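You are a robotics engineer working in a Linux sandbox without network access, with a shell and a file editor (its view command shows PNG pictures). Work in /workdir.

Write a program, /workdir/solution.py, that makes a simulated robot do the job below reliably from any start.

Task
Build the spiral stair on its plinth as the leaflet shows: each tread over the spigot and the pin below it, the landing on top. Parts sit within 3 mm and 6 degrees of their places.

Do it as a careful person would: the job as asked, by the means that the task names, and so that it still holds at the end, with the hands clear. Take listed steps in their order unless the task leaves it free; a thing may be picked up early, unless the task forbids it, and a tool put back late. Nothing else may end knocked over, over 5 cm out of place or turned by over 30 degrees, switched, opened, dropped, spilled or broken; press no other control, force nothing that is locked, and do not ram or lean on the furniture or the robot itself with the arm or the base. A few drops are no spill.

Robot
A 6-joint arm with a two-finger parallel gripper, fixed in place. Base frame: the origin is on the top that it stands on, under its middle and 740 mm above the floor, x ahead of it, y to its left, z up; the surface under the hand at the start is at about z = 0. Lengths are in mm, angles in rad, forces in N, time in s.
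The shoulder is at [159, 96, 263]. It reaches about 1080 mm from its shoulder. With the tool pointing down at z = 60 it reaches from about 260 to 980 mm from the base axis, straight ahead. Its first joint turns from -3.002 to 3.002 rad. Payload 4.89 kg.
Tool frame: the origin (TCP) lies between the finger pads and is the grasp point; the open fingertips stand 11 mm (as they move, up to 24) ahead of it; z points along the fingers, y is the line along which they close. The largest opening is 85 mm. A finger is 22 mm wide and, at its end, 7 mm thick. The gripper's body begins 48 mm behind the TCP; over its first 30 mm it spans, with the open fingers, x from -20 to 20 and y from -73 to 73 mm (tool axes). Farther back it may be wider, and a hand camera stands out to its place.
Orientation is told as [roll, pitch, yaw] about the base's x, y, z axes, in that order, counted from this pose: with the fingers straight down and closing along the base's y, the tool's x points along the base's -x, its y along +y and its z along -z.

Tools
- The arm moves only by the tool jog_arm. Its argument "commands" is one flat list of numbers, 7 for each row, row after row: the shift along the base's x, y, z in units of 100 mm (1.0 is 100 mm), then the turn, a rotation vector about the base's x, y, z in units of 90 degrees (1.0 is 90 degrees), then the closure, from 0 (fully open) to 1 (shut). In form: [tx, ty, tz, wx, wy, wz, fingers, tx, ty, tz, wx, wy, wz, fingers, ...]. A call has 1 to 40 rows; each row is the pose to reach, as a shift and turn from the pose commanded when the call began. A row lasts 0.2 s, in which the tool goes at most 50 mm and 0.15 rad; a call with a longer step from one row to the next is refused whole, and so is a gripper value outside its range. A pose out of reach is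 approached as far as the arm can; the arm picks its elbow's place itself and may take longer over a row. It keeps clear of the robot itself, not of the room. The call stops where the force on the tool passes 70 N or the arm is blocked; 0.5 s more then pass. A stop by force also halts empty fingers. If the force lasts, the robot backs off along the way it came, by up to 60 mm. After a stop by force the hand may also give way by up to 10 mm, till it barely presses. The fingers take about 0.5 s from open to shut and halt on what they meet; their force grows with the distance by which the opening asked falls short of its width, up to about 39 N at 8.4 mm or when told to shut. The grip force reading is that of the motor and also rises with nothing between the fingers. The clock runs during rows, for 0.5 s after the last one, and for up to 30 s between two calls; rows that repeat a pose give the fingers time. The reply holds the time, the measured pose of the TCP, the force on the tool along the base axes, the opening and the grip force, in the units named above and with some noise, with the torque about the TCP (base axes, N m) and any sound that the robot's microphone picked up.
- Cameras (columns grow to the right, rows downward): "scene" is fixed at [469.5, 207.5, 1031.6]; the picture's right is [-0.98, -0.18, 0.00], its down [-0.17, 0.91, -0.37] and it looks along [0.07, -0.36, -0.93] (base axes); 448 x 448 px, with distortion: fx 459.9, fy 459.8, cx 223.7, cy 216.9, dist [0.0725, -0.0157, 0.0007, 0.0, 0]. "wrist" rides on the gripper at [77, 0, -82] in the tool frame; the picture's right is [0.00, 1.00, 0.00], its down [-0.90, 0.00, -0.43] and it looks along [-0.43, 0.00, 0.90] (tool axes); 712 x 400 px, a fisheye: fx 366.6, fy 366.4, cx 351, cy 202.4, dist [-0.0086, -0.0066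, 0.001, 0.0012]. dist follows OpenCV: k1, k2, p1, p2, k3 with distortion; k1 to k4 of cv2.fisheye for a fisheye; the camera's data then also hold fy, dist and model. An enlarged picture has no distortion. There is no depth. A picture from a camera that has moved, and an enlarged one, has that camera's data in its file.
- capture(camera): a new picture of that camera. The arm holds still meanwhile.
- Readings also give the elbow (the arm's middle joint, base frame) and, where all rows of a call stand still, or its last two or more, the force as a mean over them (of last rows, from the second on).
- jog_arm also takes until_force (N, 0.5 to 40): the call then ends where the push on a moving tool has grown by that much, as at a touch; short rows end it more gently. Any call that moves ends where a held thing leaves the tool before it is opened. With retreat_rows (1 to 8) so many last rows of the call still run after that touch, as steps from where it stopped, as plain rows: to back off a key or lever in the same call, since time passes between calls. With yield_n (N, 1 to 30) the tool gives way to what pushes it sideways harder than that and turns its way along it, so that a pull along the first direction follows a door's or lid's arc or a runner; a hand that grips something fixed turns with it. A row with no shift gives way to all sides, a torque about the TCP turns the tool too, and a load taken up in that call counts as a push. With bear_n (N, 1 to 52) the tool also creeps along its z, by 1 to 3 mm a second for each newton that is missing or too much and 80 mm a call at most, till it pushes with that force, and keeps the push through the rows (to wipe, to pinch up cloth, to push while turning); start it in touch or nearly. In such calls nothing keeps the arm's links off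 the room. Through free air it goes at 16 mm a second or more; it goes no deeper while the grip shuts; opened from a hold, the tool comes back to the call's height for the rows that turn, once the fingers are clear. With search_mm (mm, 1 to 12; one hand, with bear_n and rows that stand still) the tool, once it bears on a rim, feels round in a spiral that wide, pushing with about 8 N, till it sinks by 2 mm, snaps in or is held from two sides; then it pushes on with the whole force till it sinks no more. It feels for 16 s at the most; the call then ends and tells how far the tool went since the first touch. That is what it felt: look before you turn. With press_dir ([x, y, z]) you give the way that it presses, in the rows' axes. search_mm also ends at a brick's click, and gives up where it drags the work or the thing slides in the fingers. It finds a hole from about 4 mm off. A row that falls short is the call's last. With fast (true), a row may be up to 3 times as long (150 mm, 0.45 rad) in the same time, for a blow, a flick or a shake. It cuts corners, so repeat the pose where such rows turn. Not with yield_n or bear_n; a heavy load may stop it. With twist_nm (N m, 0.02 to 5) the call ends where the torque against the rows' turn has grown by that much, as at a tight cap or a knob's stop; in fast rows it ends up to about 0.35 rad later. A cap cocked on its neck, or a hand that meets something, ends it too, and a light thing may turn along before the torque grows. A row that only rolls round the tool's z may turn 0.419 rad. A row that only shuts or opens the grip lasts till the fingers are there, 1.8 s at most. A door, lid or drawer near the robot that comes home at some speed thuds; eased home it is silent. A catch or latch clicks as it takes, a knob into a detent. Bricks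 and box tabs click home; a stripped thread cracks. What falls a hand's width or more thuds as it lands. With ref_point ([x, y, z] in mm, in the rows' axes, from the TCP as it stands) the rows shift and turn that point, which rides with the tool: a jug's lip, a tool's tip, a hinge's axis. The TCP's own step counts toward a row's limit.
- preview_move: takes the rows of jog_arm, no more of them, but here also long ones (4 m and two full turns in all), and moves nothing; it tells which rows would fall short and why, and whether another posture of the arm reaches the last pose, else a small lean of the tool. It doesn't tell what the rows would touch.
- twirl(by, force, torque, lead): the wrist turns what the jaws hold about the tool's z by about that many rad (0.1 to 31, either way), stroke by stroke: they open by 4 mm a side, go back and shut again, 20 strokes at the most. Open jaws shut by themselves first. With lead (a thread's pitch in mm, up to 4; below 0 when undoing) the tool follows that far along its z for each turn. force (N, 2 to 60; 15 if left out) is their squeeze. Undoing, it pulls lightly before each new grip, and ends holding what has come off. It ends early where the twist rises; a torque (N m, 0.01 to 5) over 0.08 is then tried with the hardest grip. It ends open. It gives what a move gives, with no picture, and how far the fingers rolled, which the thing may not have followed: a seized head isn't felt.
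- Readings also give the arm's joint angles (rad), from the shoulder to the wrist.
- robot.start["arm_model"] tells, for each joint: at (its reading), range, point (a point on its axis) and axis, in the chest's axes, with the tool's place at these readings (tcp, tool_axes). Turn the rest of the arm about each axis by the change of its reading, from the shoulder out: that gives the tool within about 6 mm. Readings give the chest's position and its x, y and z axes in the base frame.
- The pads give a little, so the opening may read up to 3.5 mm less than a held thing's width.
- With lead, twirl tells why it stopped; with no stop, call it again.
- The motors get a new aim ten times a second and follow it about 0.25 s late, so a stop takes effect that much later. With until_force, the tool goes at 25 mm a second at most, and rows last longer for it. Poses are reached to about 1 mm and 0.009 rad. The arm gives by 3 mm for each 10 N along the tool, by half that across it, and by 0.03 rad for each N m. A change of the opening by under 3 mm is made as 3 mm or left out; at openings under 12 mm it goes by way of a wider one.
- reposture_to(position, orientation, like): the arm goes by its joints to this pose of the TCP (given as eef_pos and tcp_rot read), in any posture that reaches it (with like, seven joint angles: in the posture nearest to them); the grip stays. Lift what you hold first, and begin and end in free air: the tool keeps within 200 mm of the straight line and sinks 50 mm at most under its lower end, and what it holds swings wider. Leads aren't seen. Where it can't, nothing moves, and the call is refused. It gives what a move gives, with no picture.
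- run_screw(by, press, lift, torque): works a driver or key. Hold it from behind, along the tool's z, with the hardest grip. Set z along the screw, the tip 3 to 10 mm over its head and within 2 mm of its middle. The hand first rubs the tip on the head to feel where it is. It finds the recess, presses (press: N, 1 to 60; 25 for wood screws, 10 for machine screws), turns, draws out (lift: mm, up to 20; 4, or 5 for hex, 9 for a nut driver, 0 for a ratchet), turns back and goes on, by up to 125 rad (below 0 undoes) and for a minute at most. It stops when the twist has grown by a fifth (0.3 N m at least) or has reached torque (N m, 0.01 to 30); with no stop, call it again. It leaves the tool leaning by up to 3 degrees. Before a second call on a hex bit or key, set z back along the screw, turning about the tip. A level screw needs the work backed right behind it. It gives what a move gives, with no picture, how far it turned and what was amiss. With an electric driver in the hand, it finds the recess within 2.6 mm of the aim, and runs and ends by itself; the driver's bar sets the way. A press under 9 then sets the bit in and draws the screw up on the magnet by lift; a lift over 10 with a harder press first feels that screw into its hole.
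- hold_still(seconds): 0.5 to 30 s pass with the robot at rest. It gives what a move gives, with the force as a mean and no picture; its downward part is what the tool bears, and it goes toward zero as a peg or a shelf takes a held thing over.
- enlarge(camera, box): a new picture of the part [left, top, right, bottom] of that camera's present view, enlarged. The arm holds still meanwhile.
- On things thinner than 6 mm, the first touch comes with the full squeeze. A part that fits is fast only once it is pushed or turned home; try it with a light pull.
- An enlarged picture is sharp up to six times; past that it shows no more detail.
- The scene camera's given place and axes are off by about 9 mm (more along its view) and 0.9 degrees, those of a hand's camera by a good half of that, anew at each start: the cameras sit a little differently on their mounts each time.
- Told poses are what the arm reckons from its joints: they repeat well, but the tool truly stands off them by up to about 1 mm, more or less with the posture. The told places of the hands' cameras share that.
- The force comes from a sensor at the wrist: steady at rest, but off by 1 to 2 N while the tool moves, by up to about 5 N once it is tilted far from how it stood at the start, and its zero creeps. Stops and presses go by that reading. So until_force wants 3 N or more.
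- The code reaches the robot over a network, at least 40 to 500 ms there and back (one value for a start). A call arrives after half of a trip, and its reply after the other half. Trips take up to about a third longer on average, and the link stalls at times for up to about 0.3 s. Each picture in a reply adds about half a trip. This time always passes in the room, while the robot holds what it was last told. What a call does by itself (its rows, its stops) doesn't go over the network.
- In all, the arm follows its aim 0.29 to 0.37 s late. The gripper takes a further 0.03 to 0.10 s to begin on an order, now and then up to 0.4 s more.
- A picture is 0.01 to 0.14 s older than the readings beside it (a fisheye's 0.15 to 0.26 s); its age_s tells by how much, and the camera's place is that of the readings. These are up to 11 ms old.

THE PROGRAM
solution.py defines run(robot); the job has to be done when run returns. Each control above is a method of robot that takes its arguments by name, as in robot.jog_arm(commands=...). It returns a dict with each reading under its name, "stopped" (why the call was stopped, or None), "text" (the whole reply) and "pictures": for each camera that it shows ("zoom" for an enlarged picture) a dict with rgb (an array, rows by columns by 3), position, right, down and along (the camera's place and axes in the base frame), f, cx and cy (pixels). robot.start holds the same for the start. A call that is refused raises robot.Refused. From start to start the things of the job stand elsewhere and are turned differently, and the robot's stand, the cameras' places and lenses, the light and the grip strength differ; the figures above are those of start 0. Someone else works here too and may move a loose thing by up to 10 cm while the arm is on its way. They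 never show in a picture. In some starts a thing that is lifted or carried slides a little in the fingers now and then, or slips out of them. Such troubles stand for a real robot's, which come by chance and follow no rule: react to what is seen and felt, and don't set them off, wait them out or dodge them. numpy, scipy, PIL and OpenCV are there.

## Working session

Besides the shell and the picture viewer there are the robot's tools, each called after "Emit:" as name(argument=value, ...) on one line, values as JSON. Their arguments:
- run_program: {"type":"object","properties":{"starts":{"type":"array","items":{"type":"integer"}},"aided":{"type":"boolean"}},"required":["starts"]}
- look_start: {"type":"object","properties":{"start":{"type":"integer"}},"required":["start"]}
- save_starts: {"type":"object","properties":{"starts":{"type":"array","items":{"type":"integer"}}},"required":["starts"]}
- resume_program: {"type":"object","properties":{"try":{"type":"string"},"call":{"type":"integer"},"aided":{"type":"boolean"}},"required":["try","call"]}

Start 0 reads:
clock: 0.0
eef_pos: [536.6, -302.3, 242.7]
tcp_rot: [0.0, 0.0, 0.0]
ft_force: [0.0, 0.0, 0.0]
wrist_torque: [0.0, 0.0, 0.0]
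grip_width: 85.3
finger_force: 0.0
joint angles: [-0.805, 0.251, 0.0, 1.826, 2.077, 1.571, -0.805]
elbow: [137.9, -70.9, 675.1]
chest position: [-0.2, -0.1, 263.1]
chest axes: [[1.0, 0.0, 0.0], [0.0, 1.0, 0.0], [0.0, 0.0, 1.0]]
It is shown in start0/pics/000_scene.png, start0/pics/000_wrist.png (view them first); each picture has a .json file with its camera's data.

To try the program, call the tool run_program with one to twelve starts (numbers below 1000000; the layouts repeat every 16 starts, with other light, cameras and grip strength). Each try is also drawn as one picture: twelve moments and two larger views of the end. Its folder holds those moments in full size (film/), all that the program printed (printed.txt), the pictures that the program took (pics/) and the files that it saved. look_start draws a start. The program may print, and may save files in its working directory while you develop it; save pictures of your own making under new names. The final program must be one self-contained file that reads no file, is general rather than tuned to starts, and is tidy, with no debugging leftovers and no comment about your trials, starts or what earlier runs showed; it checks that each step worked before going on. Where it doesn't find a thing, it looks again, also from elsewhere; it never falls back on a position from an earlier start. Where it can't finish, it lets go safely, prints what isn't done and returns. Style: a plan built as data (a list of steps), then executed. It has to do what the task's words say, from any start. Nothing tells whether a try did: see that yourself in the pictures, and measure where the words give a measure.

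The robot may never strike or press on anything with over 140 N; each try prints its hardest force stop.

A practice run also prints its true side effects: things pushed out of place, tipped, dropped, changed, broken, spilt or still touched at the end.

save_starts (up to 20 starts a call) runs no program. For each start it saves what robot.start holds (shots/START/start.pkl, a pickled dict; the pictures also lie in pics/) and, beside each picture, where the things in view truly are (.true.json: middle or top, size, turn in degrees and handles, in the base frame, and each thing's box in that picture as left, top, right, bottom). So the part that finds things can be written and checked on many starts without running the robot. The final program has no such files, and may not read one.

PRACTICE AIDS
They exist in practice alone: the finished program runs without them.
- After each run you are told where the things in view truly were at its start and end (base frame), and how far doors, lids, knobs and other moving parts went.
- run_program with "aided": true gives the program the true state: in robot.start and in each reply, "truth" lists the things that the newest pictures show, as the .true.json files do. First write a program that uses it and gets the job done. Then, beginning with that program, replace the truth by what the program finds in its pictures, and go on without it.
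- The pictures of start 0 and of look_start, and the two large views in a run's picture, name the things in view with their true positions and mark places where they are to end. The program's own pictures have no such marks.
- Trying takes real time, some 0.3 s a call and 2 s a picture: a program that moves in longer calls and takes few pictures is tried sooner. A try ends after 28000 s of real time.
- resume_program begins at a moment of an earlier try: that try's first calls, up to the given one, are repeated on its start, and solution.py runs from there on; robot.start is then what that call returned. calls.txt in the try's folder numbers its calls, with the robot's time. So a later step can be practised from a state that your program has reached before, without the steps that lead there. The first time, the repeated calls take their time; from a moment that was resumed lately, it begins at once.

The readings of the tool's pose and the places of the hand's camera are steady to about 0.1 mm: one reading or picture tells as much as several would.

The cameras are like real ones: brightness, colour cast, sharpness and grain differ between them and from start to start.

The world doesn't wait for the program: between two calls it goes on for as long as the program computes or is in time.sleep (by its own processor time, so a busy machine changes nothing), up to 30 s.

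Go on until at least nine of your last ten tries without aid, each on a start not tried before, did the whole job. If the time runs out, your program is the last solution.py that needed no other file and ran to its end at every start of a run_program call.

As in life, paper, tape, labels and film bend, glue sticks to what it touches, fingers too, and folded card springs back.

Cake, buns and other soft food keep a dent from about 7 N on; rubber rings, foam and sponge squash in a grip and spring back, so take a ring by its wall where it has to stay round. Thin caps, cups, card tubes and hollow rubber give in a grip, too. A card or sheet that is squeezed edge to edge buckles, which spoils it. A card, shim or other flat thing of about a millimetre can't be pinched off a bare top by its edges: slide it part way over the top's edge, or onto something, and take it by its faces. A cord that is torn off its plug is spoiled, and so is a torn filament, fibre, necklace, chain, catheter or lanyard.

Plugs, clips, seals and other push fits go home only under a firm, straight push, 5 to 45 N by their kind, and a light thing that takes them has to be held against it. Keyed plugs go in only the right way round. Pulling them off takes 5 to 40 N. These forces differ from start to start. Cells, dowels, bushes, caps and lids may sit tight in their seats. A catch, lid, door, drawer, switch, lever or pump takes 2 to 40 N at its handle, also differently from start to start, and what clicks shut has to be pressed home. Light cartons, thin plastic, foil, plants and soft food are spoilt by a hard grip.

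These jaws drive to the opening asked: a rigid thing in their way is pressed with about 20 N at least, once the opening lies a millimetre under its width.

```bash
cd /workdir; ls -laR . | head -50; cat start0/pics/*.json
```

```text
.:
total 16
drwxr-xr-x  4 agent agent 4096 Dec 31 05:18 .
drwxr-xr-x 22 root  root  4096 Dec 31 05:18 ..
drwxr-xr-x  2 agent agent 4096 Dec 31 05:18 pics
drwxr-xr-x  3 agent agent 4096 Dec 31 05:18 start0

./pics:
total 8
drwxr-xr-x 2 agent agent 4096 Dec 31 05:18 .
drwxr-xr-x 4 agent agent 4096 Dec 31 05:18 ..

./start0:
total 12
drwxr-xr-x 3 agent agent 4096 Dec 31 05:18 .
drwxr-xr-x 4 agent agent 4096 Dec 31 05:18 ..
drwxr-xr-x 2 agent agent 4096 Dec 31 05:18 pics

./start0/pics:
total 600
drwxr-xr-x 2 agent agent   4096 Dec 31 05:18 .
drwxr-xr-x 3 agent agent   4096 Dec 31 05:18 ..
-rw-r--r-- 1 agent agent    271 Jan  1  1970 000_scene.json
-rw-r--r-- 1 agent agent 247741 Jan  1  1970 000_scene.png
-rw-r--r-- 1 agent agent    270 Jan  1  1970 000_wrist.json
-rw-r--r-- 1 agent agent 344244 Jan  1  1970 000_wrist.png
{"position": [469.5, 207.5, 1031.6], "right": [-0.9837, -0.1796, 0.0], "down": [-0.167, 0.9147, -0.3681], "along": [0.0661, -0.3621, -0.9298], "f": 459.9, "cx": 223.7, "cy": 216.9, "fy": 459.8, "dist": [0.0725, -0.0157, 0.0007, 0.0, 0], "model": "radial", "age_s": 0.054}{"position": [459.8, -302.3, 324.3], "right": [0.0015, 1.0, 0.0006], "down": [0.9027, -0.0016, 0.4303], "along": [0.4303, -0.0001, -0.9027], "f": 366.6, "cx": 351.0, "cy": 202.4, "fy": 366.4, "dist": [-0.0086, -0.0066, 0.001, 0.0012], "model": "fisheye", "age_s": 0.195}
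```

View /workdir/start0/pics/000_scene.png

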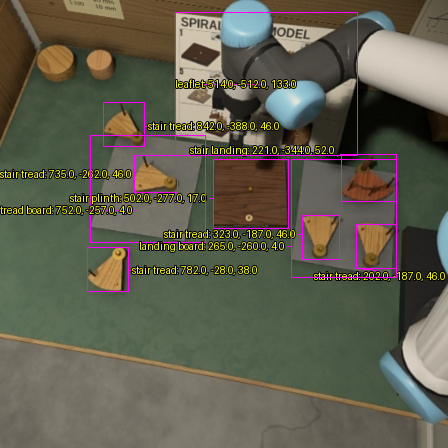

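View /workdir/start0/pics/000_wrist.png

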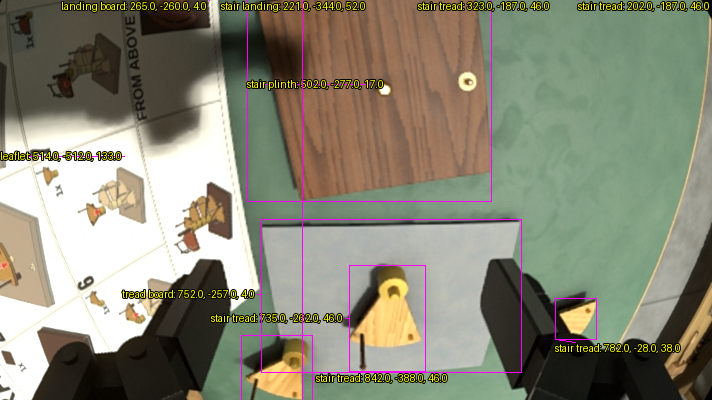

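Emit:
save_starts(starts=[0,1,2,3,4,5,6,7,8,9,10,11,12,13,14,15])

```text
shots/0: start.pkl, pics/000_scene.true.json, pics/000_wrist.true.json
shots/1: start.pkl, pics/000_scene.true.json, pics/000_wrist.true.json
shots/2: start.pkl, pics/000_scene.true.json, pics/000_wrist.true.json
shots/3: start.pkl, pics/000_scene.true.json, pics/000_wrist.true.json
shots/4: start.pkl, pics/000_scene.true.json, pics/000_wrist.true.json
shots/5: start.pkl, pics/000_scene.true.json, pics/000_wrist.true.json
shots/6: start.pkl, pics/000_scene.true.json, pics/000_wrist.true.json
shots/7: start.pkl, pics/000_scene.true.json, pics/000_wrist.true.json
shots/8: start.pkl, pics/000_scene.true.json, pics/000_wrist.true.json
shots/9: start.pkl, pics/000_scene.true.json, pics/000_wrist.true.json
shots/10: start.pkl, pics/000_scene.true.json, pics/000_wrist.true.json
shots/11: start.pkl, pics/000_scene.true.json, pics/000_wrist.true.json
shots/12: start.pkl, pics/000_scene.true.json, pics/000_wrist.true.json
shots/13: start.pkl, pics/000_scene.true.json, pics/000_wrist.true.json
shots/14: start.pkl, pics/000_scene.true.json, pics/000_wrist.true.json
shots/15: start.pkl, pics/000_scene.true.json, pics/000_wrist.true.json
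```

Emit:
look_start(start=1)

```text
clock: 0.0
eef_pos: [450.9, -151.1, 317.3]
tcp_rot: [0.0, 0.0, 0.0]
ft_force: [0.0, 0.0, 0.0]
wrist_torque: [0.0, 0.0, 0.0]
grip_width: 85.2
finger_force: 0.1
joint angles: [-0.695, -0.178, 0.0, 2.065, 1.887, 1.571, -0.695]
elbow: [5.9, 54.1, 681.1]
chest position: [0.1, -0.1, 262.9]
chest axes: [[1.0, 0.0, 0.0], [0.0, 1.0, 0.0], [0.0, 0.0, 1.0]]
pictures: runs/002_start1/pics/000_scene.png, runs/002_start1/pics/000_wrist.png
```

```bash
cd /workdir; cat shots/0/pics/000_scene.true.json; echo; cat shots/0/pics/000_wrist.true.json; echo; ls shots/0/pics; python -c "
import pickle
d=pickle.load(open('shots/0/start.pkl','rb'))
for k,v in d.items():
    if k!='pictures': print(k,v)
for k,v in d['pictures'].items():
    print(k,{a:(b if a!='rgb' else b.shape) for a,b in v.items()})
"; nproc; free -g; python -V; pip list 2>/dev/null
```

```text
{"time_s": 0.0, "things": [{"name": "stair plinth", "centre": [502.0, -277.0, 17.0], "size": [180.0, 180.0, 34.0], "yaw": -171.0, "tilt": 0, "foot_top_z": [0.0, 34.0], "box": [213, 159, 288, 228]}, {"name": "stair tread", "centre": [735.0, -262.0, 46.0], "size": [101.0, 83.0, 75.0], "yaw": -3.0, "tilt": 0, "foot_top_z": [8.0, 83.0], "box": [134, 155, 177, 192]}, {"name": "stair tread", "centre": [782.0, -28.0, 38.0], "size": [101.0, 83.0, 75.0], "yaw": 80.0, "tilt": 0, "foot_top_z": [0.0, 75.0], "box": [87, 247, 128, 291]}, {"name": "stair tread", "centre": [842.0, -388.0, 46.0], "size": [101.0, 83.0, 75.0], "yaw": -28.0, "tilt": 0, "foot_top_z": [8.0, 83.0], "box": [103, 102, 144, 146]}, {"name": "stair tread", "centre": [323.0, -187.0, 46.0], "size": [101.0, 83.0, 75.0], "yaw": -85.0, "tilt": 0, "foot_top_z": [8.0, 83.0], "box": [302, 215, 339, 259]}, {"name": "stair tread", "centre": [202.0,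 -187.0, 46.0], "size": [101.0, 83.0, 75.0], "yaw": -92.0, "tilt": 0, "foot_top_z": [8.0, 83.0], "box": [356, 224, 396, 268]}, {"name": "stair landing", "centre": [221.0, -344.0, 52.0], "size": [101.0, 119.0, 87.0], "yaw": 86.0, "tilt": 0, "foot_top_z": [8.0, 95.0], "box": [341, 154, 396, 201]}, {"name": "leaflet", "centre": [514.0, -512.0, 133.0], "size": [420.0, 193.0, 265.0], "yaw": -178.0, "tilt": 0, "foot_top_z": [0.0, 265.0], "box": [175, 12, 357, 155]}, {"name": "tread board", "centre": [752.0, -257.0, 4.0], "size": [230.0, 270.0, 8.0], "yaw": -179.0, "tilt": 0, "foot_top_z": [0.0, 8.0], "box": [90, 135, 205, 242]}, {"name": "landing board", "centre": [265.0, -260.0, 4.0], "size": [230.0, 270.0, 8.0], "yaw": 180.0, "tilt": 0, "foot_top_z": [0.0, 8.0], "box": [291, 159, 396, 277]}]}
{"time_s": 0.0, "things": [{"name": "stair plinth", "centre": [502.0, -277.0, 17.0], "size": [180.0, 180.0, 34.0], "yaw": -171.0, "tilt": 0, "foot_top_z": [0.0, 34.0], "box": [247, -29, 491, 201]}, {"name": "stair tread", "centre": [735.0, -262.0, 46.0], "size": [101.0, 83.0, 75.0], "yaw": -3.0, "tilt": 0, "foot_top_z": [8.0, 83.0], "box": [349, 265, 425, 371]}, {"name": "stair tread", "centre": [782.0, -28.0, 38.0], "size": [101.0, 83.0, 75.0], "yaw": 80.0, "tilt": 0, "foot_top_z": [0.0, 75.0], "box": [555, 298, 596, 339]}, {"name": "stair tread", "centre": [842.0, -388.0, 46.0], "size": [101.0, 83.0, 75.0], "yaw": -28.0, "tilt": 0, "foot_top_z": [8.0, 83.0], "box": [241, 335, 312, 416]}, {"name": "stair tread", "centre": [323.0, -187.0, 46.0], "size": [101.0, 83.0, 75.0], "yaw": -85.0, "tilt": 0, "foot_top_z": [8.0, 83.0], "box": [418, -171, 565, -40]}, {"name": "stair tread", "centre": [202.0, -187.0, 46.0], "size": [101.0, 83.0, 75.0], "yaw": -92.0, "tilt": 0, "foot_top_z": [8.0, 83.0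], "box": [427, -202, 541, -157]}, {"name": "stair landing", "centre": [221.0, -344.0, 52.0], "size": [101.0, 119.0, 87.0], "yaw": 86.0, "tilt": 0, "foot_top_z": [8.0, 95.0], "box": [221, -206, 365, -137]}, {"name": "leaflet", "centre": [514.0, -512.0, 133.0], "size": [420.0, 193.0, 265.0], "yaw": -178.0, "tilt": 0, "foot_top_z": [0.0, 265.0], "box": [-21, -204, 302, 517]}, {"name": "tread board", "centre": [752.0, -257.0, 4.0], "size": [230.0, 270.0, 8.0], "yaw": -179.0, "tilt": 0, "foot_top_z": [0.0, 8.0], "box": [261, 219, 521, 372]}, {"name": "landing board", "centre": [265.0, -260.0, 4.0], "size": [230.0, 270.0, 8.0], "yaw": 180.0, "tilt": 0, "foot_top_z": [0.0, 8.0], "box": [213, -200, 610, -9]}]}
000_scene.json
000_scene.png
000_scene.true.json
000_wrist.json
000_wrist.png
000_wrist.true.json
stopped None
text clock: 0.0
eef_pos: [536.6, -302.3, 242.7]
tcp_rot: [0.0, 0.0, 0.0]
ft_force: [0.0, 0.0, 0.0]
wrist_torque: [0.0, 0.0, 0.0]
grip_width: 85.3
finger_force: 0.0
joint angles: [-0.805, 0.251, 0.0, 1.826, 2.077, 1.571, -0.805]
elbow: [137.9, -70.9, 675.1]
chest position: [-0.2, -0.1, 263.1]
chest axes: [[1.0, 0.0, 0.0], [0.0, 1.0, 0.0], [0.0, 0.0, 1.0]]
clock 0.0
eef_pos [536.6, -302.3, 242.7]
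tcp_rot [0.0, 0.0, 0.0]
ft_force [0.0, 0.0, 0.0]
wrist_torque [0.0, 0.0, 0.0]
grip_width 85.3
finger_force 0.0
joint angles [-0.805, 0.251, 0.0, 1.826, 2.077, 1.571, -0.805]
elbow [137.9, -70.9, 675.1]
chest position [-0.2, -0.1, 263.1]
chest axes [[1.0, 0.0, 0.0], [0.0, 1.0, 0.0], [0.0, 0.0, 1.0]]
arm_model {'at': [-0.80477, 0.2508, 0.0, 1.82579, 2.07624, 1.57097, -0.80442], 'range': [[-2.96706, 2.96706], [-1.65806, 1.95477], [0.0, 0.0], [0.03491, 2.86234], [-1.15192, 4.76475], [-2.96706, 2.96706], [-3.05433, 3.05433]], 'point': [[60.0, 0.0, 0.0], [159.4, 95.7, 0.0], [159.4, 95.7, 0.0], [138.2, -71.1, 411.7], [375.9, -318.3, 221.9], [467.4, -230.2, 221.9], [536.7, -302.3, 121.8]], 'axis': [[0.0, 0.0, 1.0], [0.7206, 0.6933, 0.0], [0.0, 0.0, 0.0], [0.7206, 0.6933, 0.0], [-0.7206, -0.6933, 0.0], [-0.6933, 0.7206, 0.0002], [-0.0002, 0.0, -1.0]], 'slides': [False, False, False, False, False, False, False], 'tcp': [536.7, -302.3, -20.2], 'tool_axes': [[-1.0, 0.0004, 0.0002], [0.0004, 1.0, 0.0], [-0.0002, 0.0, -1.0]]}
scene {'position': array([ 469.5,  207.5, 1031.6]), 'right': array([-0.9837, -0.1796,  0.    ]), 'down': array([-0.167 ,  0.9147, -0.3681]), 'along': array([ 0.0661, -0.3621, -0.9298]), 'f': 459.9, 'cx': 223.7, 'cy': 216.9, 'fy': 459.8, 'dist': array([ 0.0725, -0.0157,  0.0007,  0.    ,  0.    ]), 'model': 'radial', 'age_s': 0.054, 'rgb': (448, 448, 3)}
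wrist {'position': array([ 459.8, -302.3,  324.3]), 'right': array([1.5e-03, 1.0e+00, 6.0e-04]), 'down': array([ 0.9027, -0.0016,  0.4303]), 'along': array([ 4.303e-01, -1.000e-04, -9.027e-01]), 'f': 366.6, 'cx': 351.0, 'cy': 202.4, 'fy': 366.4, 'dist': array([-0.0086, -0.0066,  0.001 ,  0.0012]), 'model': 'fisheye', 'age_s': 0.195, 'rgb': (400, 712, 3)}
2
               total        used        free      shared  buff/cache   available
Mem:               3           0           3           0           0           3
Swap:              0           0           0
Python 3.13.15
```

View /workdir/runs/002_start1/pics/000_scene.png

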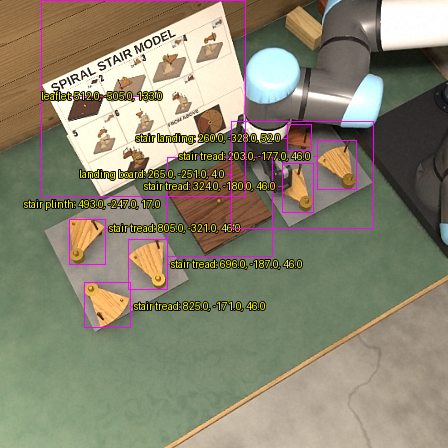

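View /workdir/runs/002_start1/pics/000_wrist.png

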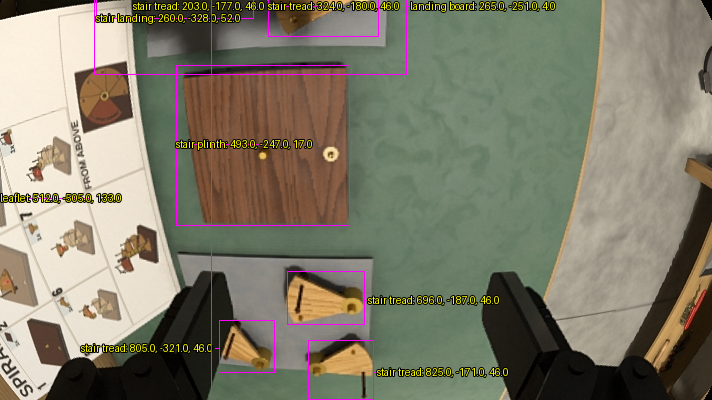

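```bash
cd /workdir; cat > lay.py <<'E'
import pickle,json,numpy as np
from PIL import Image
S=[];W=[]
for s in range(16):
    d=pickle.load(open(f'shots/{s}/start.pkl','rb'))
    print('==',s,d['eef_pos'],d['tcp_rot'],d['pictures']['scene']['position'], d['chest position'], d['pictures']['scene']['f'], d['pictures']['wrist']['f'],d['pictures']['wrist']['rgb'].shape,d['pictures']['scene']['rgb'].shape)
    th={}
    for c in('scene','wrist'):
        for t in json.load(open(f'shots/{s}/pics/000_{c}.true.json'))['things']:
            th[(t['name'],tuple(t['centre']))]=t
    for t in th.values(): print('  ',t['name'],t['centre'],t['size'],t['yaw'],t['tilt'])
    S.append(d['pictures']['scene']['rgb']);W.append(d['pictures']['wrist']['rgb'])
Image.fromarray(np.vstack([np.hstack(S[i*4:i*4+4]) for i in range(4)])).save('pics/all_scene.png')
E
python lay.py
```

```text
== 0 [536.6, -302.3, 242.7] [0.0, 0.0, 0.0] [ 469.5  207.5 1031.6] [-0.2, -0.1, 263.1] 459.9 366.6 (400, 712, 3) (448, 448, 3)
   stair plinth [502.0, -277.0, 17.0] [180.0, 180.0, 34.0] -171.0 0
   stair tread [735.0, -262.0, 46.0] [101.0, 83.0, 75.0] -3.0 0
   stair tread [782.0, -28.0, 38.0] [101.0, 83.0, 75.0] 80.0 0
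   stair tread [842.0, -388.0, 46.0] [101.0, 83.0, 75.0] -28.0 0
   stair tread [323.0, -187.0, 46.0] [101.0, 83.0, 75.0] -85.0 0
   stair tread [202.0, -187.0, 46.0] [101.0, 83.0, 75.0] -92.0 0
   stair landing [221.0, -344.0, 52.0] [101.0, 119.0, 87.0] 86.0 0
   leaflet [514.0, -512.0, 133.0] [420.0, 193.0, 265.0] -178.0 0
   tread board [752.0, -257.0, 4.0] [230.0, 270.0, 8.0] -179.0 0
   landing board [265.0, -260.0, 4.0] [230.0, 270.0, 8.0] 180.0 0
== 1 [450.9, -151.1, 317.3] [0.0, 0.0, 0.0] [ 761.6  260.  1293.3] [0.1, -0.1, 262.9] 610.6 366.6 (400, 712, 3) (448, 448, 3)
   stair plinth [493.0, -247.0, 17.0] [180.0, 180.0, 34.0] -180.0 0
   stair tread [825.0, -171.0, 46.0] [101.0, 83.0, 75.0] 107.0 0
   stair tread [696.0, -187.0, 46.0] [101.0, 83.0, 75.0] -96.0 0
   stair tread [805.0, -321.0, 46.0] [101.0, 83.0, 75.0] -132.0 0
   stair tread [324.0, -180.0, 46.0] [101.0, 83.0, 75.0] -86.0 0
   stair tread [203.0, -177.0, 46.0] [101.0, 83.0, 75.0] -93.0 0
   stair landing [260.0, -328.0, 52.0] [101.0, 119.0, 87.0] 165.0 0
   landing board [265.0, -251.0, 4.0] [230.0, 270.0, 8.0] 179.0 0
   leaflet [512.0, -505.0, 133.0] [420.0, 193.0, 265.0] -180.0 0
== 2 [229.5, -422.7, 295.2] [0.0, 0.0, 0.0] [ 674.   134.7 1085.1] [0.2, 0.1, 263.1] 456.5 366.6 (400, 712, 3) (448, 448, 3)
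   stair plinth [510.0, -240.0, 17.0] [180.0, 180.0, 34.0] 180.0 0
   stair tread [870.0, -165.0, 46.0] [101.0, 83.0, 75.0] 40.0 0
   stair tread [670.0, -126.0, 38.0] [101.0, 83.0, 75.0] -122.0 0
   stair tread [783.0, -343.0, 46.0] [101.0, 83.0, 75.0] -4.0 0
   stair tread [332.0, -213.0, 46.0] [101.0, 83.0, 75.0] -21.0 0
   stair tread [202.0, -188.0, 46.0] [101.0, 83.0, 75.0] -92.0 0
   stair landing [187.0, -397.0, 52.0] [101.0, 119.0, 87.0] 172.0 0
   landing board [265.0, -260.0, 4.0] [230.0, 270.0, 8.0] 180.0 0
   lime spindle blank [50.0, -563.0, 23.0] [105.0, 45.0, 45.0] 101.0 0
   leaflet [523.0, -507.0, 133.0] [420.0, 193.0, 265.0] 179.0 0
   cherry spindle blank [-35.0, -555.0, 18.0] [120.0, 36.0, 36.0] 84.0 0
== 3 [425.1, -319.0, 297.6] [-0.002, 0.0, 0.002] [ -93.4 -716.7 1054.8] [0.2, 0.1, 263.1] 413.8 366.6 (400, 712, 3) (448, 448, 3)
   stair plinth [304.0, -542.0, 17.0] [180.0, 180.0, 34.0] -90.0 0
   stair tread [230.0, -212.0, 46.0] [101.0, 83.0, 75.0] 154.0 0
   stair tread [129.0, -375.0, 38.0] [101.0, 83.0, 75.0] -88.0 0
   stair tread [352.0, -248.0, 46.0] [101.0, 83.0, 75.0] -91.0 0
   stair tread [237.0, -727.0, 46.0] [101.0, 83.0, 75.0] 5.0 0
   stair tread [237.0, -848.0, 46.0] [101.0, 83.0, 75.0] -2.0 0
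   stair landing [380.0, -863.0, 52.0] [101.0, 119.0, 87.0] 12.0 0
   tread board [292.0, -295.0, 4.0] [230.0, 270.0, 8.0] -89.0 0
   leaflet [562.0, -579.0, 133.0] [420.0, 193.0, 265.0] -90.0 0
   pear bowl blank [630.0, -85.0, 21.0] [66.0, 66.0, 42.0] -171.0 0
== 4 [244.3, -373.4, 274.6] [0.0, 0.0, 0.0] [  12.1 -772.7  981.1] [0.1, -0.0, 262.9] 416.7 366.6 (400, 712, 3) (448, 448, 3)
   stair plinth [255.0, -528.0, 17.0] [180.0, 180.0, 34.0] 177.0 0
   stair tread [266.0, -223.0, 46.0] [101.0, 83.0, 75.0] -42.0 0
   stair tread [149.0, -368.0, 38.0] [101.0, 83.0, 75.0] -92.0 0
   stair tread [421.0, -232.0, 46.0] [101.0, 83.0, 75.0] -65.0 0
   stair tread [233.0, -725.0, 46.0] [101.0, 83.0, 75.0] 1.0 0
   stair tread [224.0, -846.0, 46.0] [101.0, 83.0, 75.0] -6.0 0
   stair landing [377.0, -753.0, 52.0] [101.0, 119.0, 87.0] 169.0 0
   tread board [310.0, -295.0, 4.0] [230.0, 270.0, 8.0] -90.0 0
   leaflet [561.0, -577.0, 133.0] [420.0, 193.0, 265.0] -90.0 0
== 5 [644.8, 2.3, 248.8] [0.0, 0.002, 0.0] [ 695.2   75.3 1049.6] [-0.1, -0.2, 263.0] 426.0 366.6 (400, 712, 3) (448, 448, 3)
   stair plinth [509.0, -183.0, 17.0] [180.0, 180.0, 34.0] 173.0 0
   stair tread [812.0, -114.0, 46.0] [101.0, 83.0, 75.0] -87.0 0
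   stair tread [711.0, -36.0, 43.0] [101.0, 83.0, 75.0] -171.0 18
   stair tread [752.0, -252.0, 46.0] [101.0, 83.0, 75.0] -173.0 0
   stair tread [320.0, -134.0, 46.0] [101.0, 83.0, 75.0] -88.0 0
   stair tread [200.0, -129.0, 46.0] [101.0, 83.0, 75.0] -93.0 0
   stair landing [199.0, -278.0, 52.0] [101.0, 119.0, 87.0] 165.0 0
   tread board [754.0, -189.0, 4.0] [230.0, 270.0, 8.0] -177.0 0
== 6 [524.0, -267.1, 265.1] [0.0, 0.0, -0.002] [  46.2 -638.2 1029.1] [0.2, -0.0, 263.0] 412.7 366.6 (400, 712, 3) (448, 448, 3)
   stair plinth [261.0, -543.0, 17.0] [180.0, 180.0, 34.0] -79.0 0
   stair tread [249.0, -183.0, 46.0] [101.0, 83.0, 75.0] 98.0 0
   stair tread [229.0, -357.0, 46.0] [101.0, 83.0, 75.0] -8.0 0
   stair tread [368.0, -328.0, 46.0] [101.0, 83.0, 75.0] 165.0 0
   stair tread [231.0, -742.0, 46.0] [101.0, 83.0, 75.0] 1.0 0
   stair tread [223.0, -863.0, 46.0] [101.0, 83.0, 75.0] -6.0 0
   stair landing [359.0, -840.0, 52.0] [101.0, 119.0, 87.0] -178.0 0
   pear bowl blank [630.0, -85.0, 21.0] [66.0, 66.0, 42.0] -171.0 0
   leaflet [550.0, -540.0, 133.0] [420.0, 193.0, 265.0] -90.0 0
   tread board [304.0, -301.0, 4.0] [230.0, 270.0, 8.0] -92.0 0
   oak bowl blank [615.0, 35.0, 17.0] [96.0, 96.0, 34.0] -126.0 0
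== 7 [340.3, -401.2, 319.1] [0.0, -0.004, 0.0] [ 586.6  118.5 1111.5] [-0.0, 0.1, 262.9] 446.8 366.6 (400, 712, 3) (448, 448, 3)
   stair plinth [503.0, -263.0, 17.0] [180.0, 180.0, 34.0] 171.0 0
   stair tread [720.0, -191.0, 46.0] [101.0, 83.0, 75.0] 169.0 0
   stair tread [716.0, -4.0, 38.0] [101.0, 83.0, 75.0] 174.0 0
   stair tread [848.0, -175.0, 46.0] [101.0, 83.0, 75.0] -5.0 0
   stair tread [323.0, -187.0, 46.0] [101.0, 83.0, 75.0] -85.0 0
   stair tread [202.0, -188.0, 46.0] [101.0, 83.0, 75.0] -92.0 0
   stair landing [184.0, -328.0, 52.0] [101.0, 119.0, 87.0] -167.0 0
   leaflet [502.0, -510.0, 133.0] [420.0, 193.0, 265.0] 180.0 0
   landing board [265.0, -260.0, 4.0] [230.0, 270.0, 8.0] 180.0 0
   lime spindle blank [50.0, -563.0, 23.0] [105.0, 45.0, 45.0] 101.0 0
== 8 [267.1, -390.2, 319.3] [0.0, 0.0, 0.0] [ -41.5 -574.2 1025.7] [0.1, -0.0, 263.0] 476.8 366.6 (400, 712, 3) (448, 448, 3)
   stair plinth [323.0, -535.0, 17.0] [180.0, 180.0, 34.0] -84.0 0
   stair tread [237.0, -233.0, 46.0] [101.0, 83.0, 75.0] 0.0 0
   stair tread [237.0, -354.0, 46.0] [101.0, 83.0, 75.0] -6.0 0
   stair tread [373.0, -345.0, 46.0] [101.0, 83.0, 75.0] -122.0 0
   stair tread [218.0, -719.0, 46.0] [101.0, 83.0, 75.0] 111.0 0
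   stair tread [237.0, -848.0, 46.0] [101.0, 83.0, 75.0] -2.0 0
   stair landing [371.0, -858.0, 52.0] [101.0, 119.0, 87.0] 175.0 0
   tread board [310.0, -295.0, 4.0] [230.0, 270.0, 8.0] -90.0 0
   leaflet [556.0, -582.0, 133.0] [420.0, 193.0, 265.0] -90.0 0
== 9 [182.3, -563.8, 311.2] [0.0, 0.0, 0.0] [ 626.1   14.2 1029.8] [0.1, -0.1, 262.9] 385.4 366.6 (400, 712, 3) (448, 448, 3)
   stair plinth [519.0, -287.0, 17.0] [180.0, 180.0, 34.0] 179.0 0
   stair tread [817.0, -237.0, 46.0] [101.0, 83.0, 75.0] -90.0 0
   stair tread [701.0, -178.0, 46.0] [101.0, 83.0, 75.0] 71.0 0
   stair tread [735.0, -389.0, 46.0] [101.0, 83.0, 75.0] -90.0 0
   stair tread [331.0, -229.0, 46.0] [101.0, 83.0, 75.0] 25.0 0
   stair tread [202.0, -237.0, 46.0] [101.0, 83.0, 75.0] -92.0 0
   stair landing [224.0, -415.0, 52.0] [101.0, 119.0, 87.0] -86.0 0
   lime spindle blank [50.0, -613.0, 23.0] [105.0, 45.0, 45.0] 101.0 0
   cherry spindle blank [-35.0, -605.0, 18.0] [120.0, 36.0, 36.0] 84.0 0
   leaflet [510.0, -550.0, 133.0] [420.0, 193.0, 265.0] 180.0 0
   landing board [265.0, -310.0, 4.0] [230.0, 270.0, 8.0] 180.0 0
   walnut spindle blank [-110.0, -590.0, 21.0] [150.0, 42.0, 42.0] 92.0 0
== 10 [425.2, 459.1, 326.3] [0.0, 0.0, 0.0] [ 581.5  421.5 1378.5] [-0.1, 0.1, 263.2] 567.7 366.6 (400, 712, 3) (448, 448, 3)
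   stair plinth [168.0, 604.0, 17.0] [180.0, 180.0, 34.0] 53.0 0
   stair tread [39.0, 262.0, 46.0] [101.0, 83.0, 75.0] -19.0 0
   stair tread [82.0, 418.0, 46.0] [101.0, 83.0, 75.0] 129.0 0
   stair tread [-164.0, 446.0, 46.0] [101.0, 83.0, 75.0] 147.0 0
   stair tread [400.0, 646.0, 46.0] [101.0, 83.0, 75.0] -55.0 0
   stair tread [432.0, 768.0, 46.0] [101.0, 83.0, 75.0] 133.0 0
   stair landing [332.0, 865.0, 52.0] [101.0, 119.0, 87.0] -75.0 0
== 11 [-261.1, -730.7, 431.9] [0.0, 0.0, 0.0] [ -17.3 -626.  1205. ] [-0.0, 0.1, 263.0] 543.3 366.6 (400, 712, 3) (448, 448, 3)
   stair plinth [313.0, -522.0, 17.0] [180.0, 180.0, 34.0] -92.0 0
   stair tread [228.0, -226.0, 46.0] [101.0, 83.0, 75.0] -153.0 0
   stair tread [237.0, -354.0, 46.0] [101.0, 83.0, 75.0] -6.0 0
   stair tread [348.0, -259.0, 46.0] [101.0, 83.0, 75.0] 91.0 0
   stair tread [222.0, -721.0, 46.0] [101.0, 83.0, 75.0] 111.0 0
   stair tread [231.0, -859.0, 46.0] [101.0, 83.0, 75.0] 0.0 0
   stair landing [398.0, -884.0, 52.0] [101.0, 119.0, 87.0] -20.0 0
== 12 [611.0, -89.4, 273.9] [0.0, 0.0, 0.0] [1129.8  -39.3  775.6] [-0.2, -0.1, 262.9] 448.6 366.6 (400, 712, 3) (448, 448, 3)
   stair plinth [501.0, -323.0, 17.0] [180.0, 180.0, 34.0] 178.0 0
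   stair tread [828.0, -149.0, 43.0] [101.0, 83.0, 75.0] 136.0 7
   stair tread [696.0, -237.0, 46.0] [101.0, 83.0, 75.0] -96.0 0
   stair tread [750.0, -372.0, 46.0] [101.0, 83.0, 75.0] -176.0 0
   stair tread [307.0, -227.0, 46.0] [101.0, 83.0, 75.0] 89.0 0
   stair tread [202.0, -237.0, 46.0] [101.0, 83.0, 75.0] -92.0 0
   stair landing [261.0, -387.0, 52.0] [101.0, 119.0, 87.0] 166.0 0
   tread board [755.0, -310.0, 4.0] [230.0, 270.0, 8.0] 180.0 0
== 13 [522.4, 66.6, 255.1] [0.002, 0.002, 0.0] [ 358.9 -563.9 1402.3] [0.1, 0.1, 263.0] 593.8 366.6 (400, 712, 3) (448, 448, 3)
   stair plinth [582.0, -169.0, 17.0] [180.0, 180.0, 34.0] -43.0 0
   stair tread [278.0, 1.0, 46.0] [101.0, 83.0, 75.0] 78.0 0
   stair tread [399.0, -99.0, 46.0] [101.0, 83.0, 75.0] 42.0 0
   stair tread [415.0, 81.0, 46.0] [101.0, 83.0, 75.0] -85.0 0
   stair tread [682.0, -346.0, 46.0] [101.0, 83.0, 75.0] 50.0 0
   stair tread [768.0, -432.0, 46.0] [101.0, 83.0, 75.0] 43.0 0
   stair landing [888.0, -293.0, 52.0] [101.0, 119.0, 87.0] -119.0 0
   tread board [405.0, -6.0, 4.0] [230.0, 270.0, 8.0] -42.0 0
   leaflet [771.0, 7.0, 133.0] [420.0, 193.0, 265.0] -45.0 0
   pear bowl blank [506.0, 385.0, 21.0] [66.0, 66.0, 42.0] -126.0 0
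== 14 [519.8, -160.2, 305.4] [0.0, 0.0, 0.0] [1131.3  222.3  638.8] [0.1, 0.0, 263.0] 416.8 366.6 (400, 712, 3) (448, 448, 3)
   stair plinth [516.0, -322.0, 17.0] [180.0, 180.0, 34.0] -173.0 0
   stair tread [819.0, -205.0, 46.0] [101.0, 83.0, 75.0] -4.0 0
   stair tread [696.0, -237.0, 46.0] [101.0, 83.0, 75.0] -96.0 0
   stair tread [845.0, -433.0, 46.0] [101.0, 83.0, 75.0] -52.0 0
   stair tread [323.0, -237.0, 46.0] [101.0, 83.0, 75.0] -85.0 0
   stair tread [202.0, -237.0, 46.0] [101.0, 83.0, 75.0] -92.0 0
   stair landing [235.0, -414.0, 52.0] [101.0, 119.0, 87.0] 180.0 0
   tread board [755.0, -310.0, 4.0] [230.0, 270.0, 8.0] 180.0 0
   landing board [265.0, -310.0, 4.0] [230.0, 270.0, 8.0] 180.0 0
   leaflet [510.0, -550.0, 133.0] [420.0, 193.0, 265.0] 180.0 0
== 15 [429.2, 103.5, 242.6] [0.0, 0.0, 0.0] [ 541.6   57.6 1075.3] [0.0, 0.0, 263.0] 455.9 366.6 (400, 712, 3) (448, 448, 3)
   stair plinth [511.0, -269.0, 17.0] [180.0, 180.0, 34.0] 172.0 0
   stair tread [817.0, -187.0, 46.0] [101.0, 83.0, 75.0] -90.0 0
   stair tread [738.0, 5.0, 38.0] [101.0, 83.0, 75.0] 87.0 0
   stair tread [839.0, -331.0, 46.0] [101.0, 83.0, 75.0] -15.0 0
   stair tread [323.0, -187.0, 46.0] [101.0, 83.0, 75.0] -85.0 0
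   stair tread [202.0, -187.0, 46.0] [101.0, 83.0, 75.0] -92.0 0
   stair landing [238.0, -309.0, 52.0] [101.0, 119.0, 87.0] 94.0 0
```

View /workdir/pics/all_scene.png

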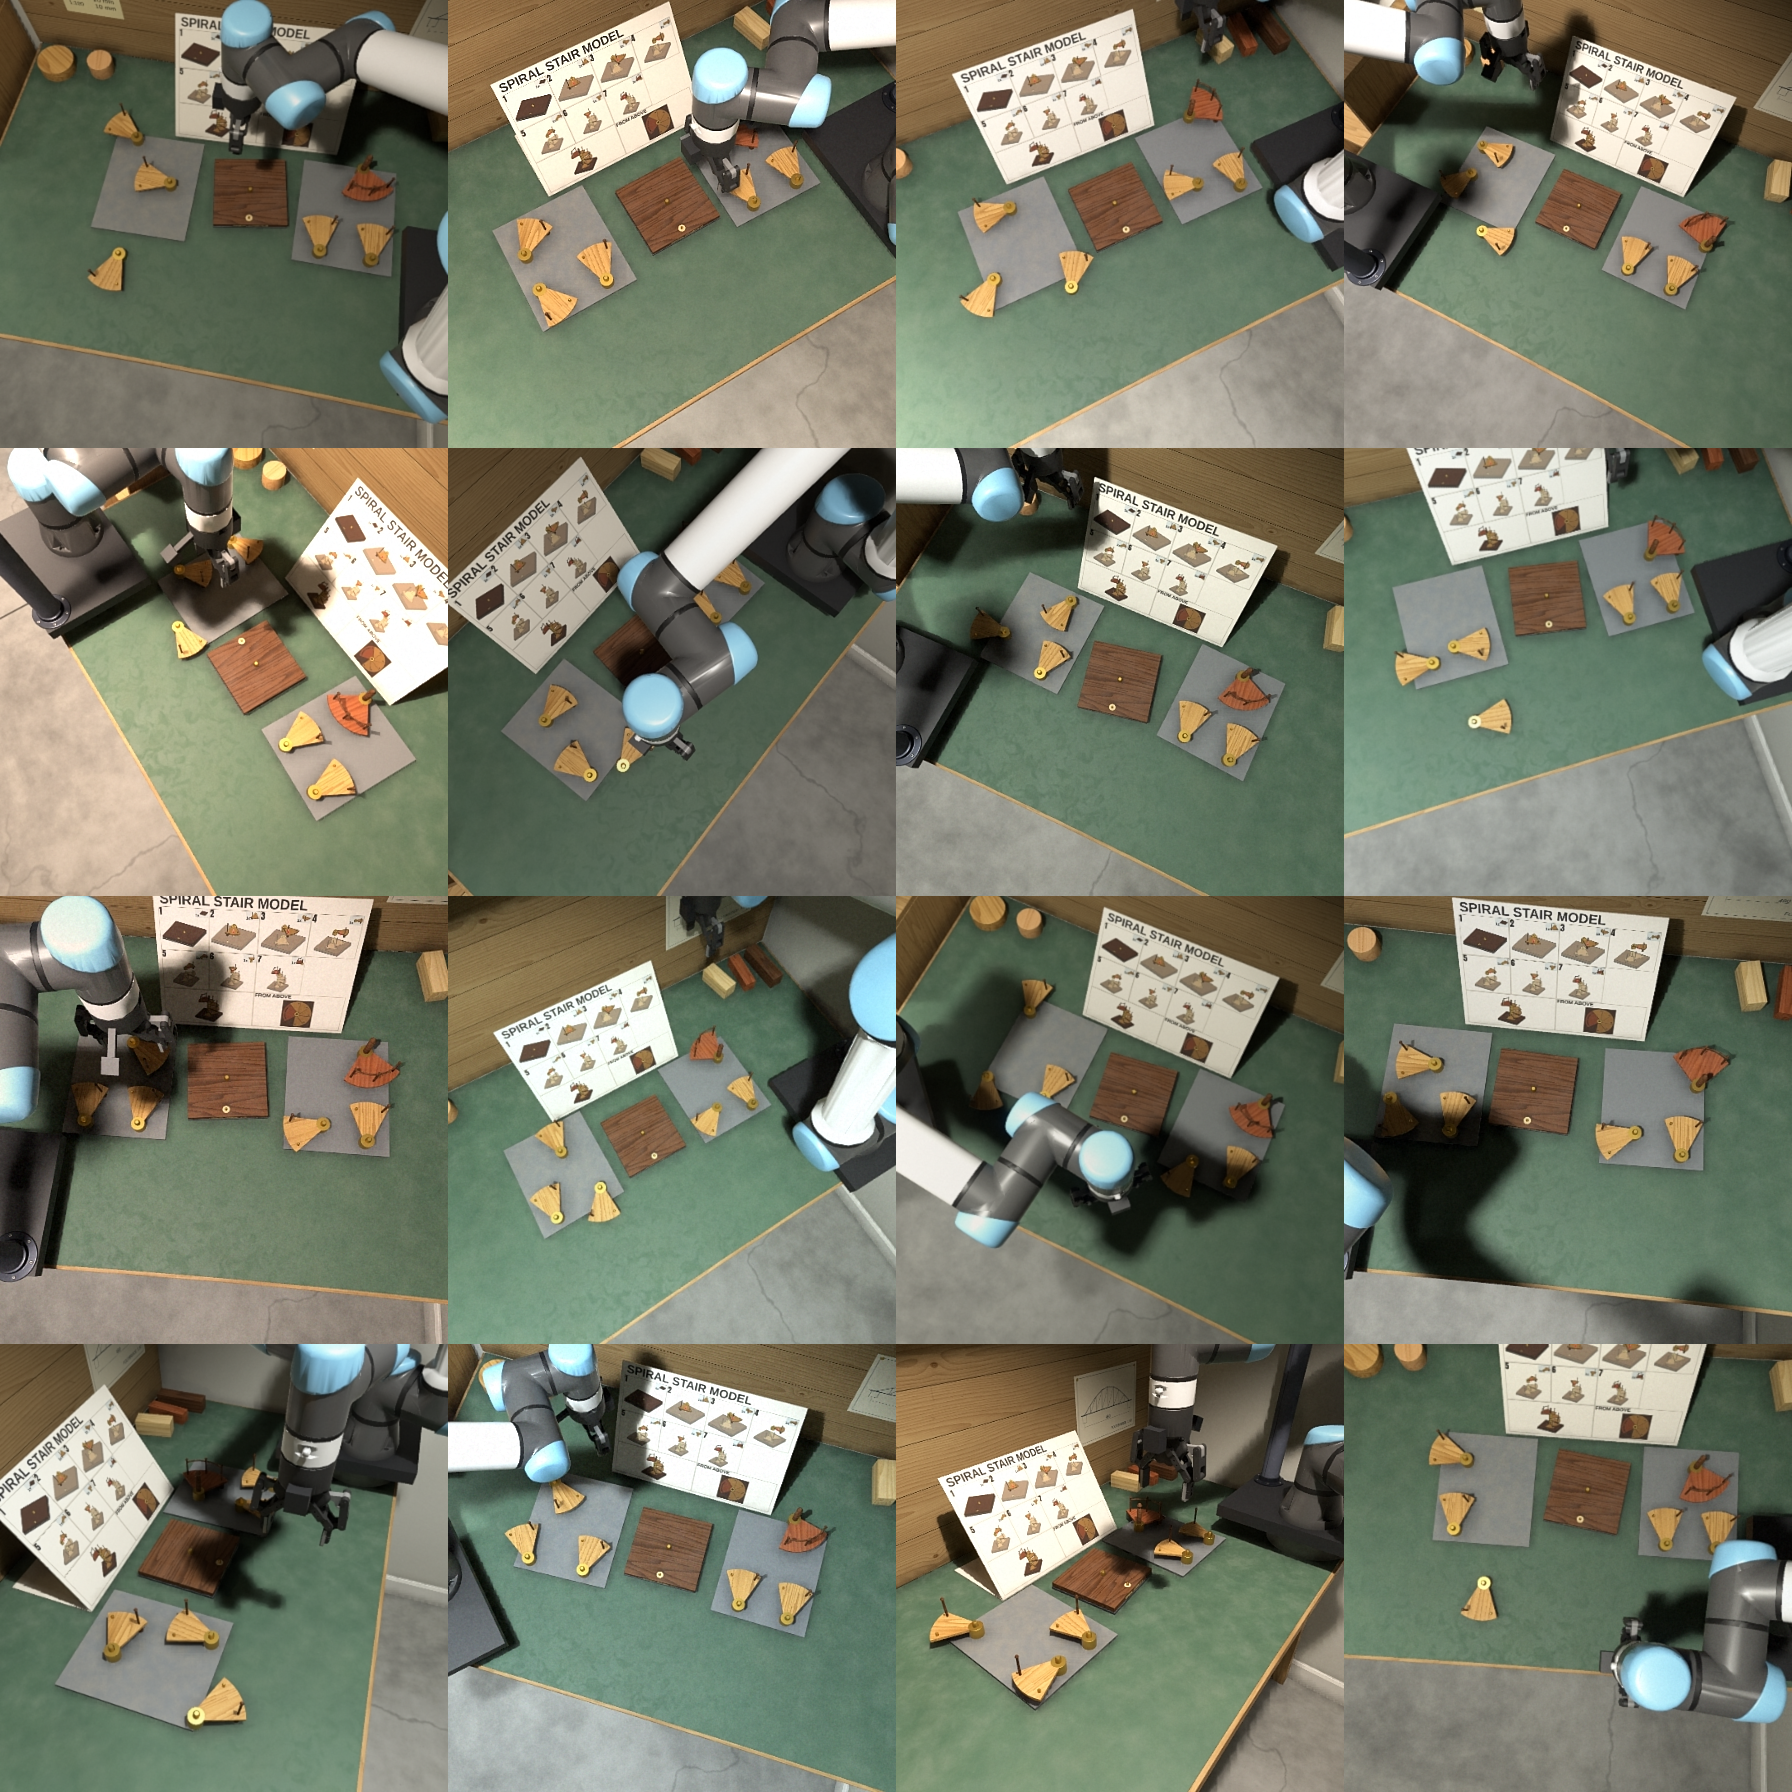

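```bash
cd /workdir; cat > common.py <<'E'
import numpy as np, pickle, time
from scipy.spatial.transform import Rotation as Rot
R0=np.diag([-1.,1.,-1.])
def rot_of(rpy): return Rot.from_euler('xyz',rpy).as_matrix()@R0
class Arm:
    def __init__(s,robot):
        s.r=robot; s.last=robot.start
        s.p=np.array(s.last['eef_pos'],float); s.R=rot_of(s.last['tcp_rot']); s.g=0.
    def move(s,p=None,R=None,g=None,step=45,hold=0,**kw):
        p=s.p if p is None else np.array(p,float); R=s.R if R is None else R; g=s.g if g is None else g
        w=Rot.from_matrix(R@s.R.T).as_rotvec(); d=p-s.p
        n=int(max(1,np.ceil(np.linalg.norm(d)/step),np.ceil(np.linalg.norm(w)/0.14)))
        rows=[list(d*k/n/100)+list(w*k/n/(np.pi/2))+[g] for k in range(1,n+1)]
        rows+= [rows[-1]]*hold
        s.last=s.r.jog_arm(commands=[float(x) for r in rows for x in r],**kw)
        s.p,s.R,s.g=p,R,g
        if s.last['stopped']:
            s.p=np.array(s.last['eef_pos'],float); s.R=rot_of(s.last['tcp_rot'])
        return s.last
E
cat common.py > solution.py; cat >> solution.py <<'E'
def run(robot):
    a=Arm(robot); out=[]
    print(robot.start.get('truth'))
    def Z(c,b):
        r=robot.enlarge(camera=c,box=b); out.append(r); print(r['text']); print({k:{a:(b if a!='rgb' else b.shape) for a,b in v.items()} for k,v in r['pictures'].items()}); print(r.keys())
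    Z('scene',[50,20,250,190])
    Z('scene',[55,55,135,135])
    Z('scene',[130,30,220,120])
    Z('scene',[75,105,165,190])
    Z('scene',[150,80,245,160])
    r=a.move([680,-343,150]); print(r['text']); print(r.keys(), r['pictures'].keys())
    r=a.move([770,-343,110]); print(r['text'])
    r=robot.capture(camera='wrist'); out.append(r); print(r['text']); print(r.get('truth'))
    Z('wrist',[230,50,480,300])
    r=a.move([783,-343,110],rot_of([0,0,-1.57])); print(r['text'])
    Z('wrist',[230,50,480,300])
    r=a.move([510,-230,130],rot_of([0,0,-1.57])); print(r['text'])
    r=a.move([510,-210,80],rot_of([0,0,-1.57])); print(r['text'])
    Z('wrist',[230,50,480,300])
    r=a.move([510,-210,180],rot_of([0,0,-1.57])); print(r['text'])
    r=a.move([187,-397,180],rot_of([0,0,-1.57])); print(r['text'])
    r=a.move([187,-397,130],rot_of([0,0,-1.57])); print(r['text'])
    Z('wrist',[200,30,500,330])
    r=a.move([187,-397,130],rot_of([0,0,0])); print(r['text'])
    Z('wrist',[200,30,500,330])
    pickle.dump(out,open('out.pkl','wb'))
E
```

```text
(no output)
```

Emit:
run_program(starts=[2], aided=true)

```text
start 2: the program ran to its end; ended at 27 s after 20 calls; force stops 0; side effects: none; picture: runs/003_start2/film.png
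truly, at the start (base frame, mm): stair plinth middle [510.0, -240.0, 17.0], turned 180.0 degrees; stair tread middle [870.0, -165.0, 46.0], turned 40.0 degrees; stair tread middle [670.0, -126.0, 38.0], turned -122.0 degrees; stair tread middle [783.0, -343.0, 46.0], turned -4.0 degrees; stair tread middle [332.0, -213.0, 46.0], turned -21.0 degrees; stair tread middle [202.0, -188.0, 46.0], turned -92.0 degrees; stair landing middle [187.0, -397.0, 52.0], turned 172.0 degrees; landing board middle [265.0, -260.0, 4.0], turned 180.0 degrees; lime spindle blank middle [50.0, -563.0, 23.0], turned 101.0 degrees; leaflet middle [523.0, -507.0, 133.0], turned 179.0 degrees; cherry spindle blank middle [-35.0, -555.0, 18.0], turned 84.0 degrees
truly, at the end (base frame, mm): stair plinth middle [510.0, -240.0, 17.0], turned 180.0 degrees; stair tread middle [870.0, -165.0, 46.0], turned 40.0 degrees; stair tread middle [670.0, -126.0, 38.0], turned -122.0 degrees; stair tread middle [783.0, -343.0, 46.0], turned -4.0 degrees; stair tread middle [332.0, -213.0, 46.0], turned -21.0 degrees; stair tread middle [202.0, -188.0, 46.0], turned -92.0 degrees; stair landing middle [187.0, -397.0, 52.0], turned 172.0 degrees; landing board middle [265.0, -260.0, 4.0], turned 180.0 degrees; lime spindle blank middle [50.0, -563.0, 23.0], turned 101.0 degrees; cherry spindle blank middle [-35.0, -555.0, 18.0], turned 84.0 degrees; walnut spindle blank middle [-110.0, -540.0, 21.0], turned 92.0 degrees; leaflet middle [523.0, -507.0, 133.0], turned 179.0 degrees
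: 18.1
eef_pos: [509.4, -209.8, 179.9]
tcp_rot: [0.002, -0.002, -1.567]
ft_force: [-0.1, -0.9, -0.2]
wrist_torque: [0.13, -0.02, -0.02]
grip_width: 85.2
finger_force: 0.2
joint angles: [-0.71, 0.195, 0.0, 2.094, 2.29, 1.571, 0.857]
elbow: [127.1, -48.0, 679.9]
joints allow a turn about the tool's z of: [2.094, -3.84]
chest position: [0.2, 0.1, 263.1]
chest axes: [[1.0, 0.0, 0.0], [0.0, 1.0, 0.0], [0.0, 0.0, 1.0]]
clock: 20.8
eef_pos: [186.5, -396.8, 180.3]
tcp_rot: [0.005, 0.0, -1.567]
ft_force: [0.0, -0.4, 0.4]
wrist_torque: [0.08, 0.01, -0.01]
grip_width: 85.2
finger_force: 0.0
joint angles: [-1.592, 0.014, 0.0, 2.302, 2.314, 1.567, -0.024]
elbow: [66.9, -6.1, 688.3]
joints allow a turn about the tool's z of: [2.967, -2.967]
chest position: [0.2, 0.1, 263.1]
chest axes: [[1.0, -0.0001, 0.0], [0.0001, 1.0, 0.0], [0.0, 0.0, 1.0]]
clock: 22.2
eef_pos: [186.6, -397.4, 129.8]
tcp_rot: [0.0, 0.0, -1.568]
ft_force: [-0.2, -0.8, 0.8]
wrist_torque: [0.11, -0.02, -0.01]
grip_width: 85.2
finger_force: 0.0
joint angles: [-1.588, 0.138, 0.0, 2.356, 2.492, 1.571, -0.021]
elbow: [66.0, -57.9, 683.9]
joints allow a turn about the tool's z of: [2.967, -2.967]
chest position: [0.2, 0.1, 263.1]
chest axes: [[1.0, 0.0, 0.0], [0.0, 1.0, 0.0], [0.0, 0.0, 1.0]]
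2.05 times; it has an f, cx and cy of its own
{'zoom': {'position': array([ 186.7, -320.4,  211.1]), 'right': array([1.    , 0.0029, 0.0016]), 'down': array([ 0.0019, -0.9017,  0.4324]), 'along': array([ 0.0026, -0.4324, -0.9017]), 'f': 750.3, 'cx': 358.5, 'cy': 415.4, 'age_s': 0.233, 'rgb': (712, 712, 3)}}
dict_keys(['stopped', 'text', '2.05 times; it has an f, cx and cy of its own', 'truth', 'pictures'])
clock: 26.0
eef_pos: [186.7, -397.2, 129.6]
tcp_rot: [0.004, -0.002, 0.003]
ft_force: [0.0, 0.2, 0.2]
wrist_torque: [-0.02, 0.0, -0.01]
grip_width: 85.2
finger_force: 0.0
joint angles: [-1.59, 0.138, 0.0, 2.354, 2.489, 1.569, -1.592]
elbow: [66.0, -59.1, 684.0]
joints allow a turn about the tool's z of: [4.538, -1.396]
chest position: [0.2, 0.1, 263.1]
chest axes: [[1.0, 0.0, 0.0], [0.0, 1.0, 0.0], [0.0, 0.0, 1.0]]
2.05 times; it has an f, cx and cy of its own
{'zoom': {'position': array([ 110. , -397.9,  210.8]), 'right': array([-0.0019,  1.    ,  0.0015]), 'down': array([0.9018, 0.001 , 0.4321]), 'along': array([ 0.4321,  0.0021, -0.9018]), 'f': 750.3, 'cx': 358.5, 'cy': 415.4, 'age_s': 0.225, 'rgb': (712, 712, 3)}}
dict_keys(['stopped', 'text', '2.05 times; it has an f, cx and cy of its own', 'truth', 'pictures'])
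```

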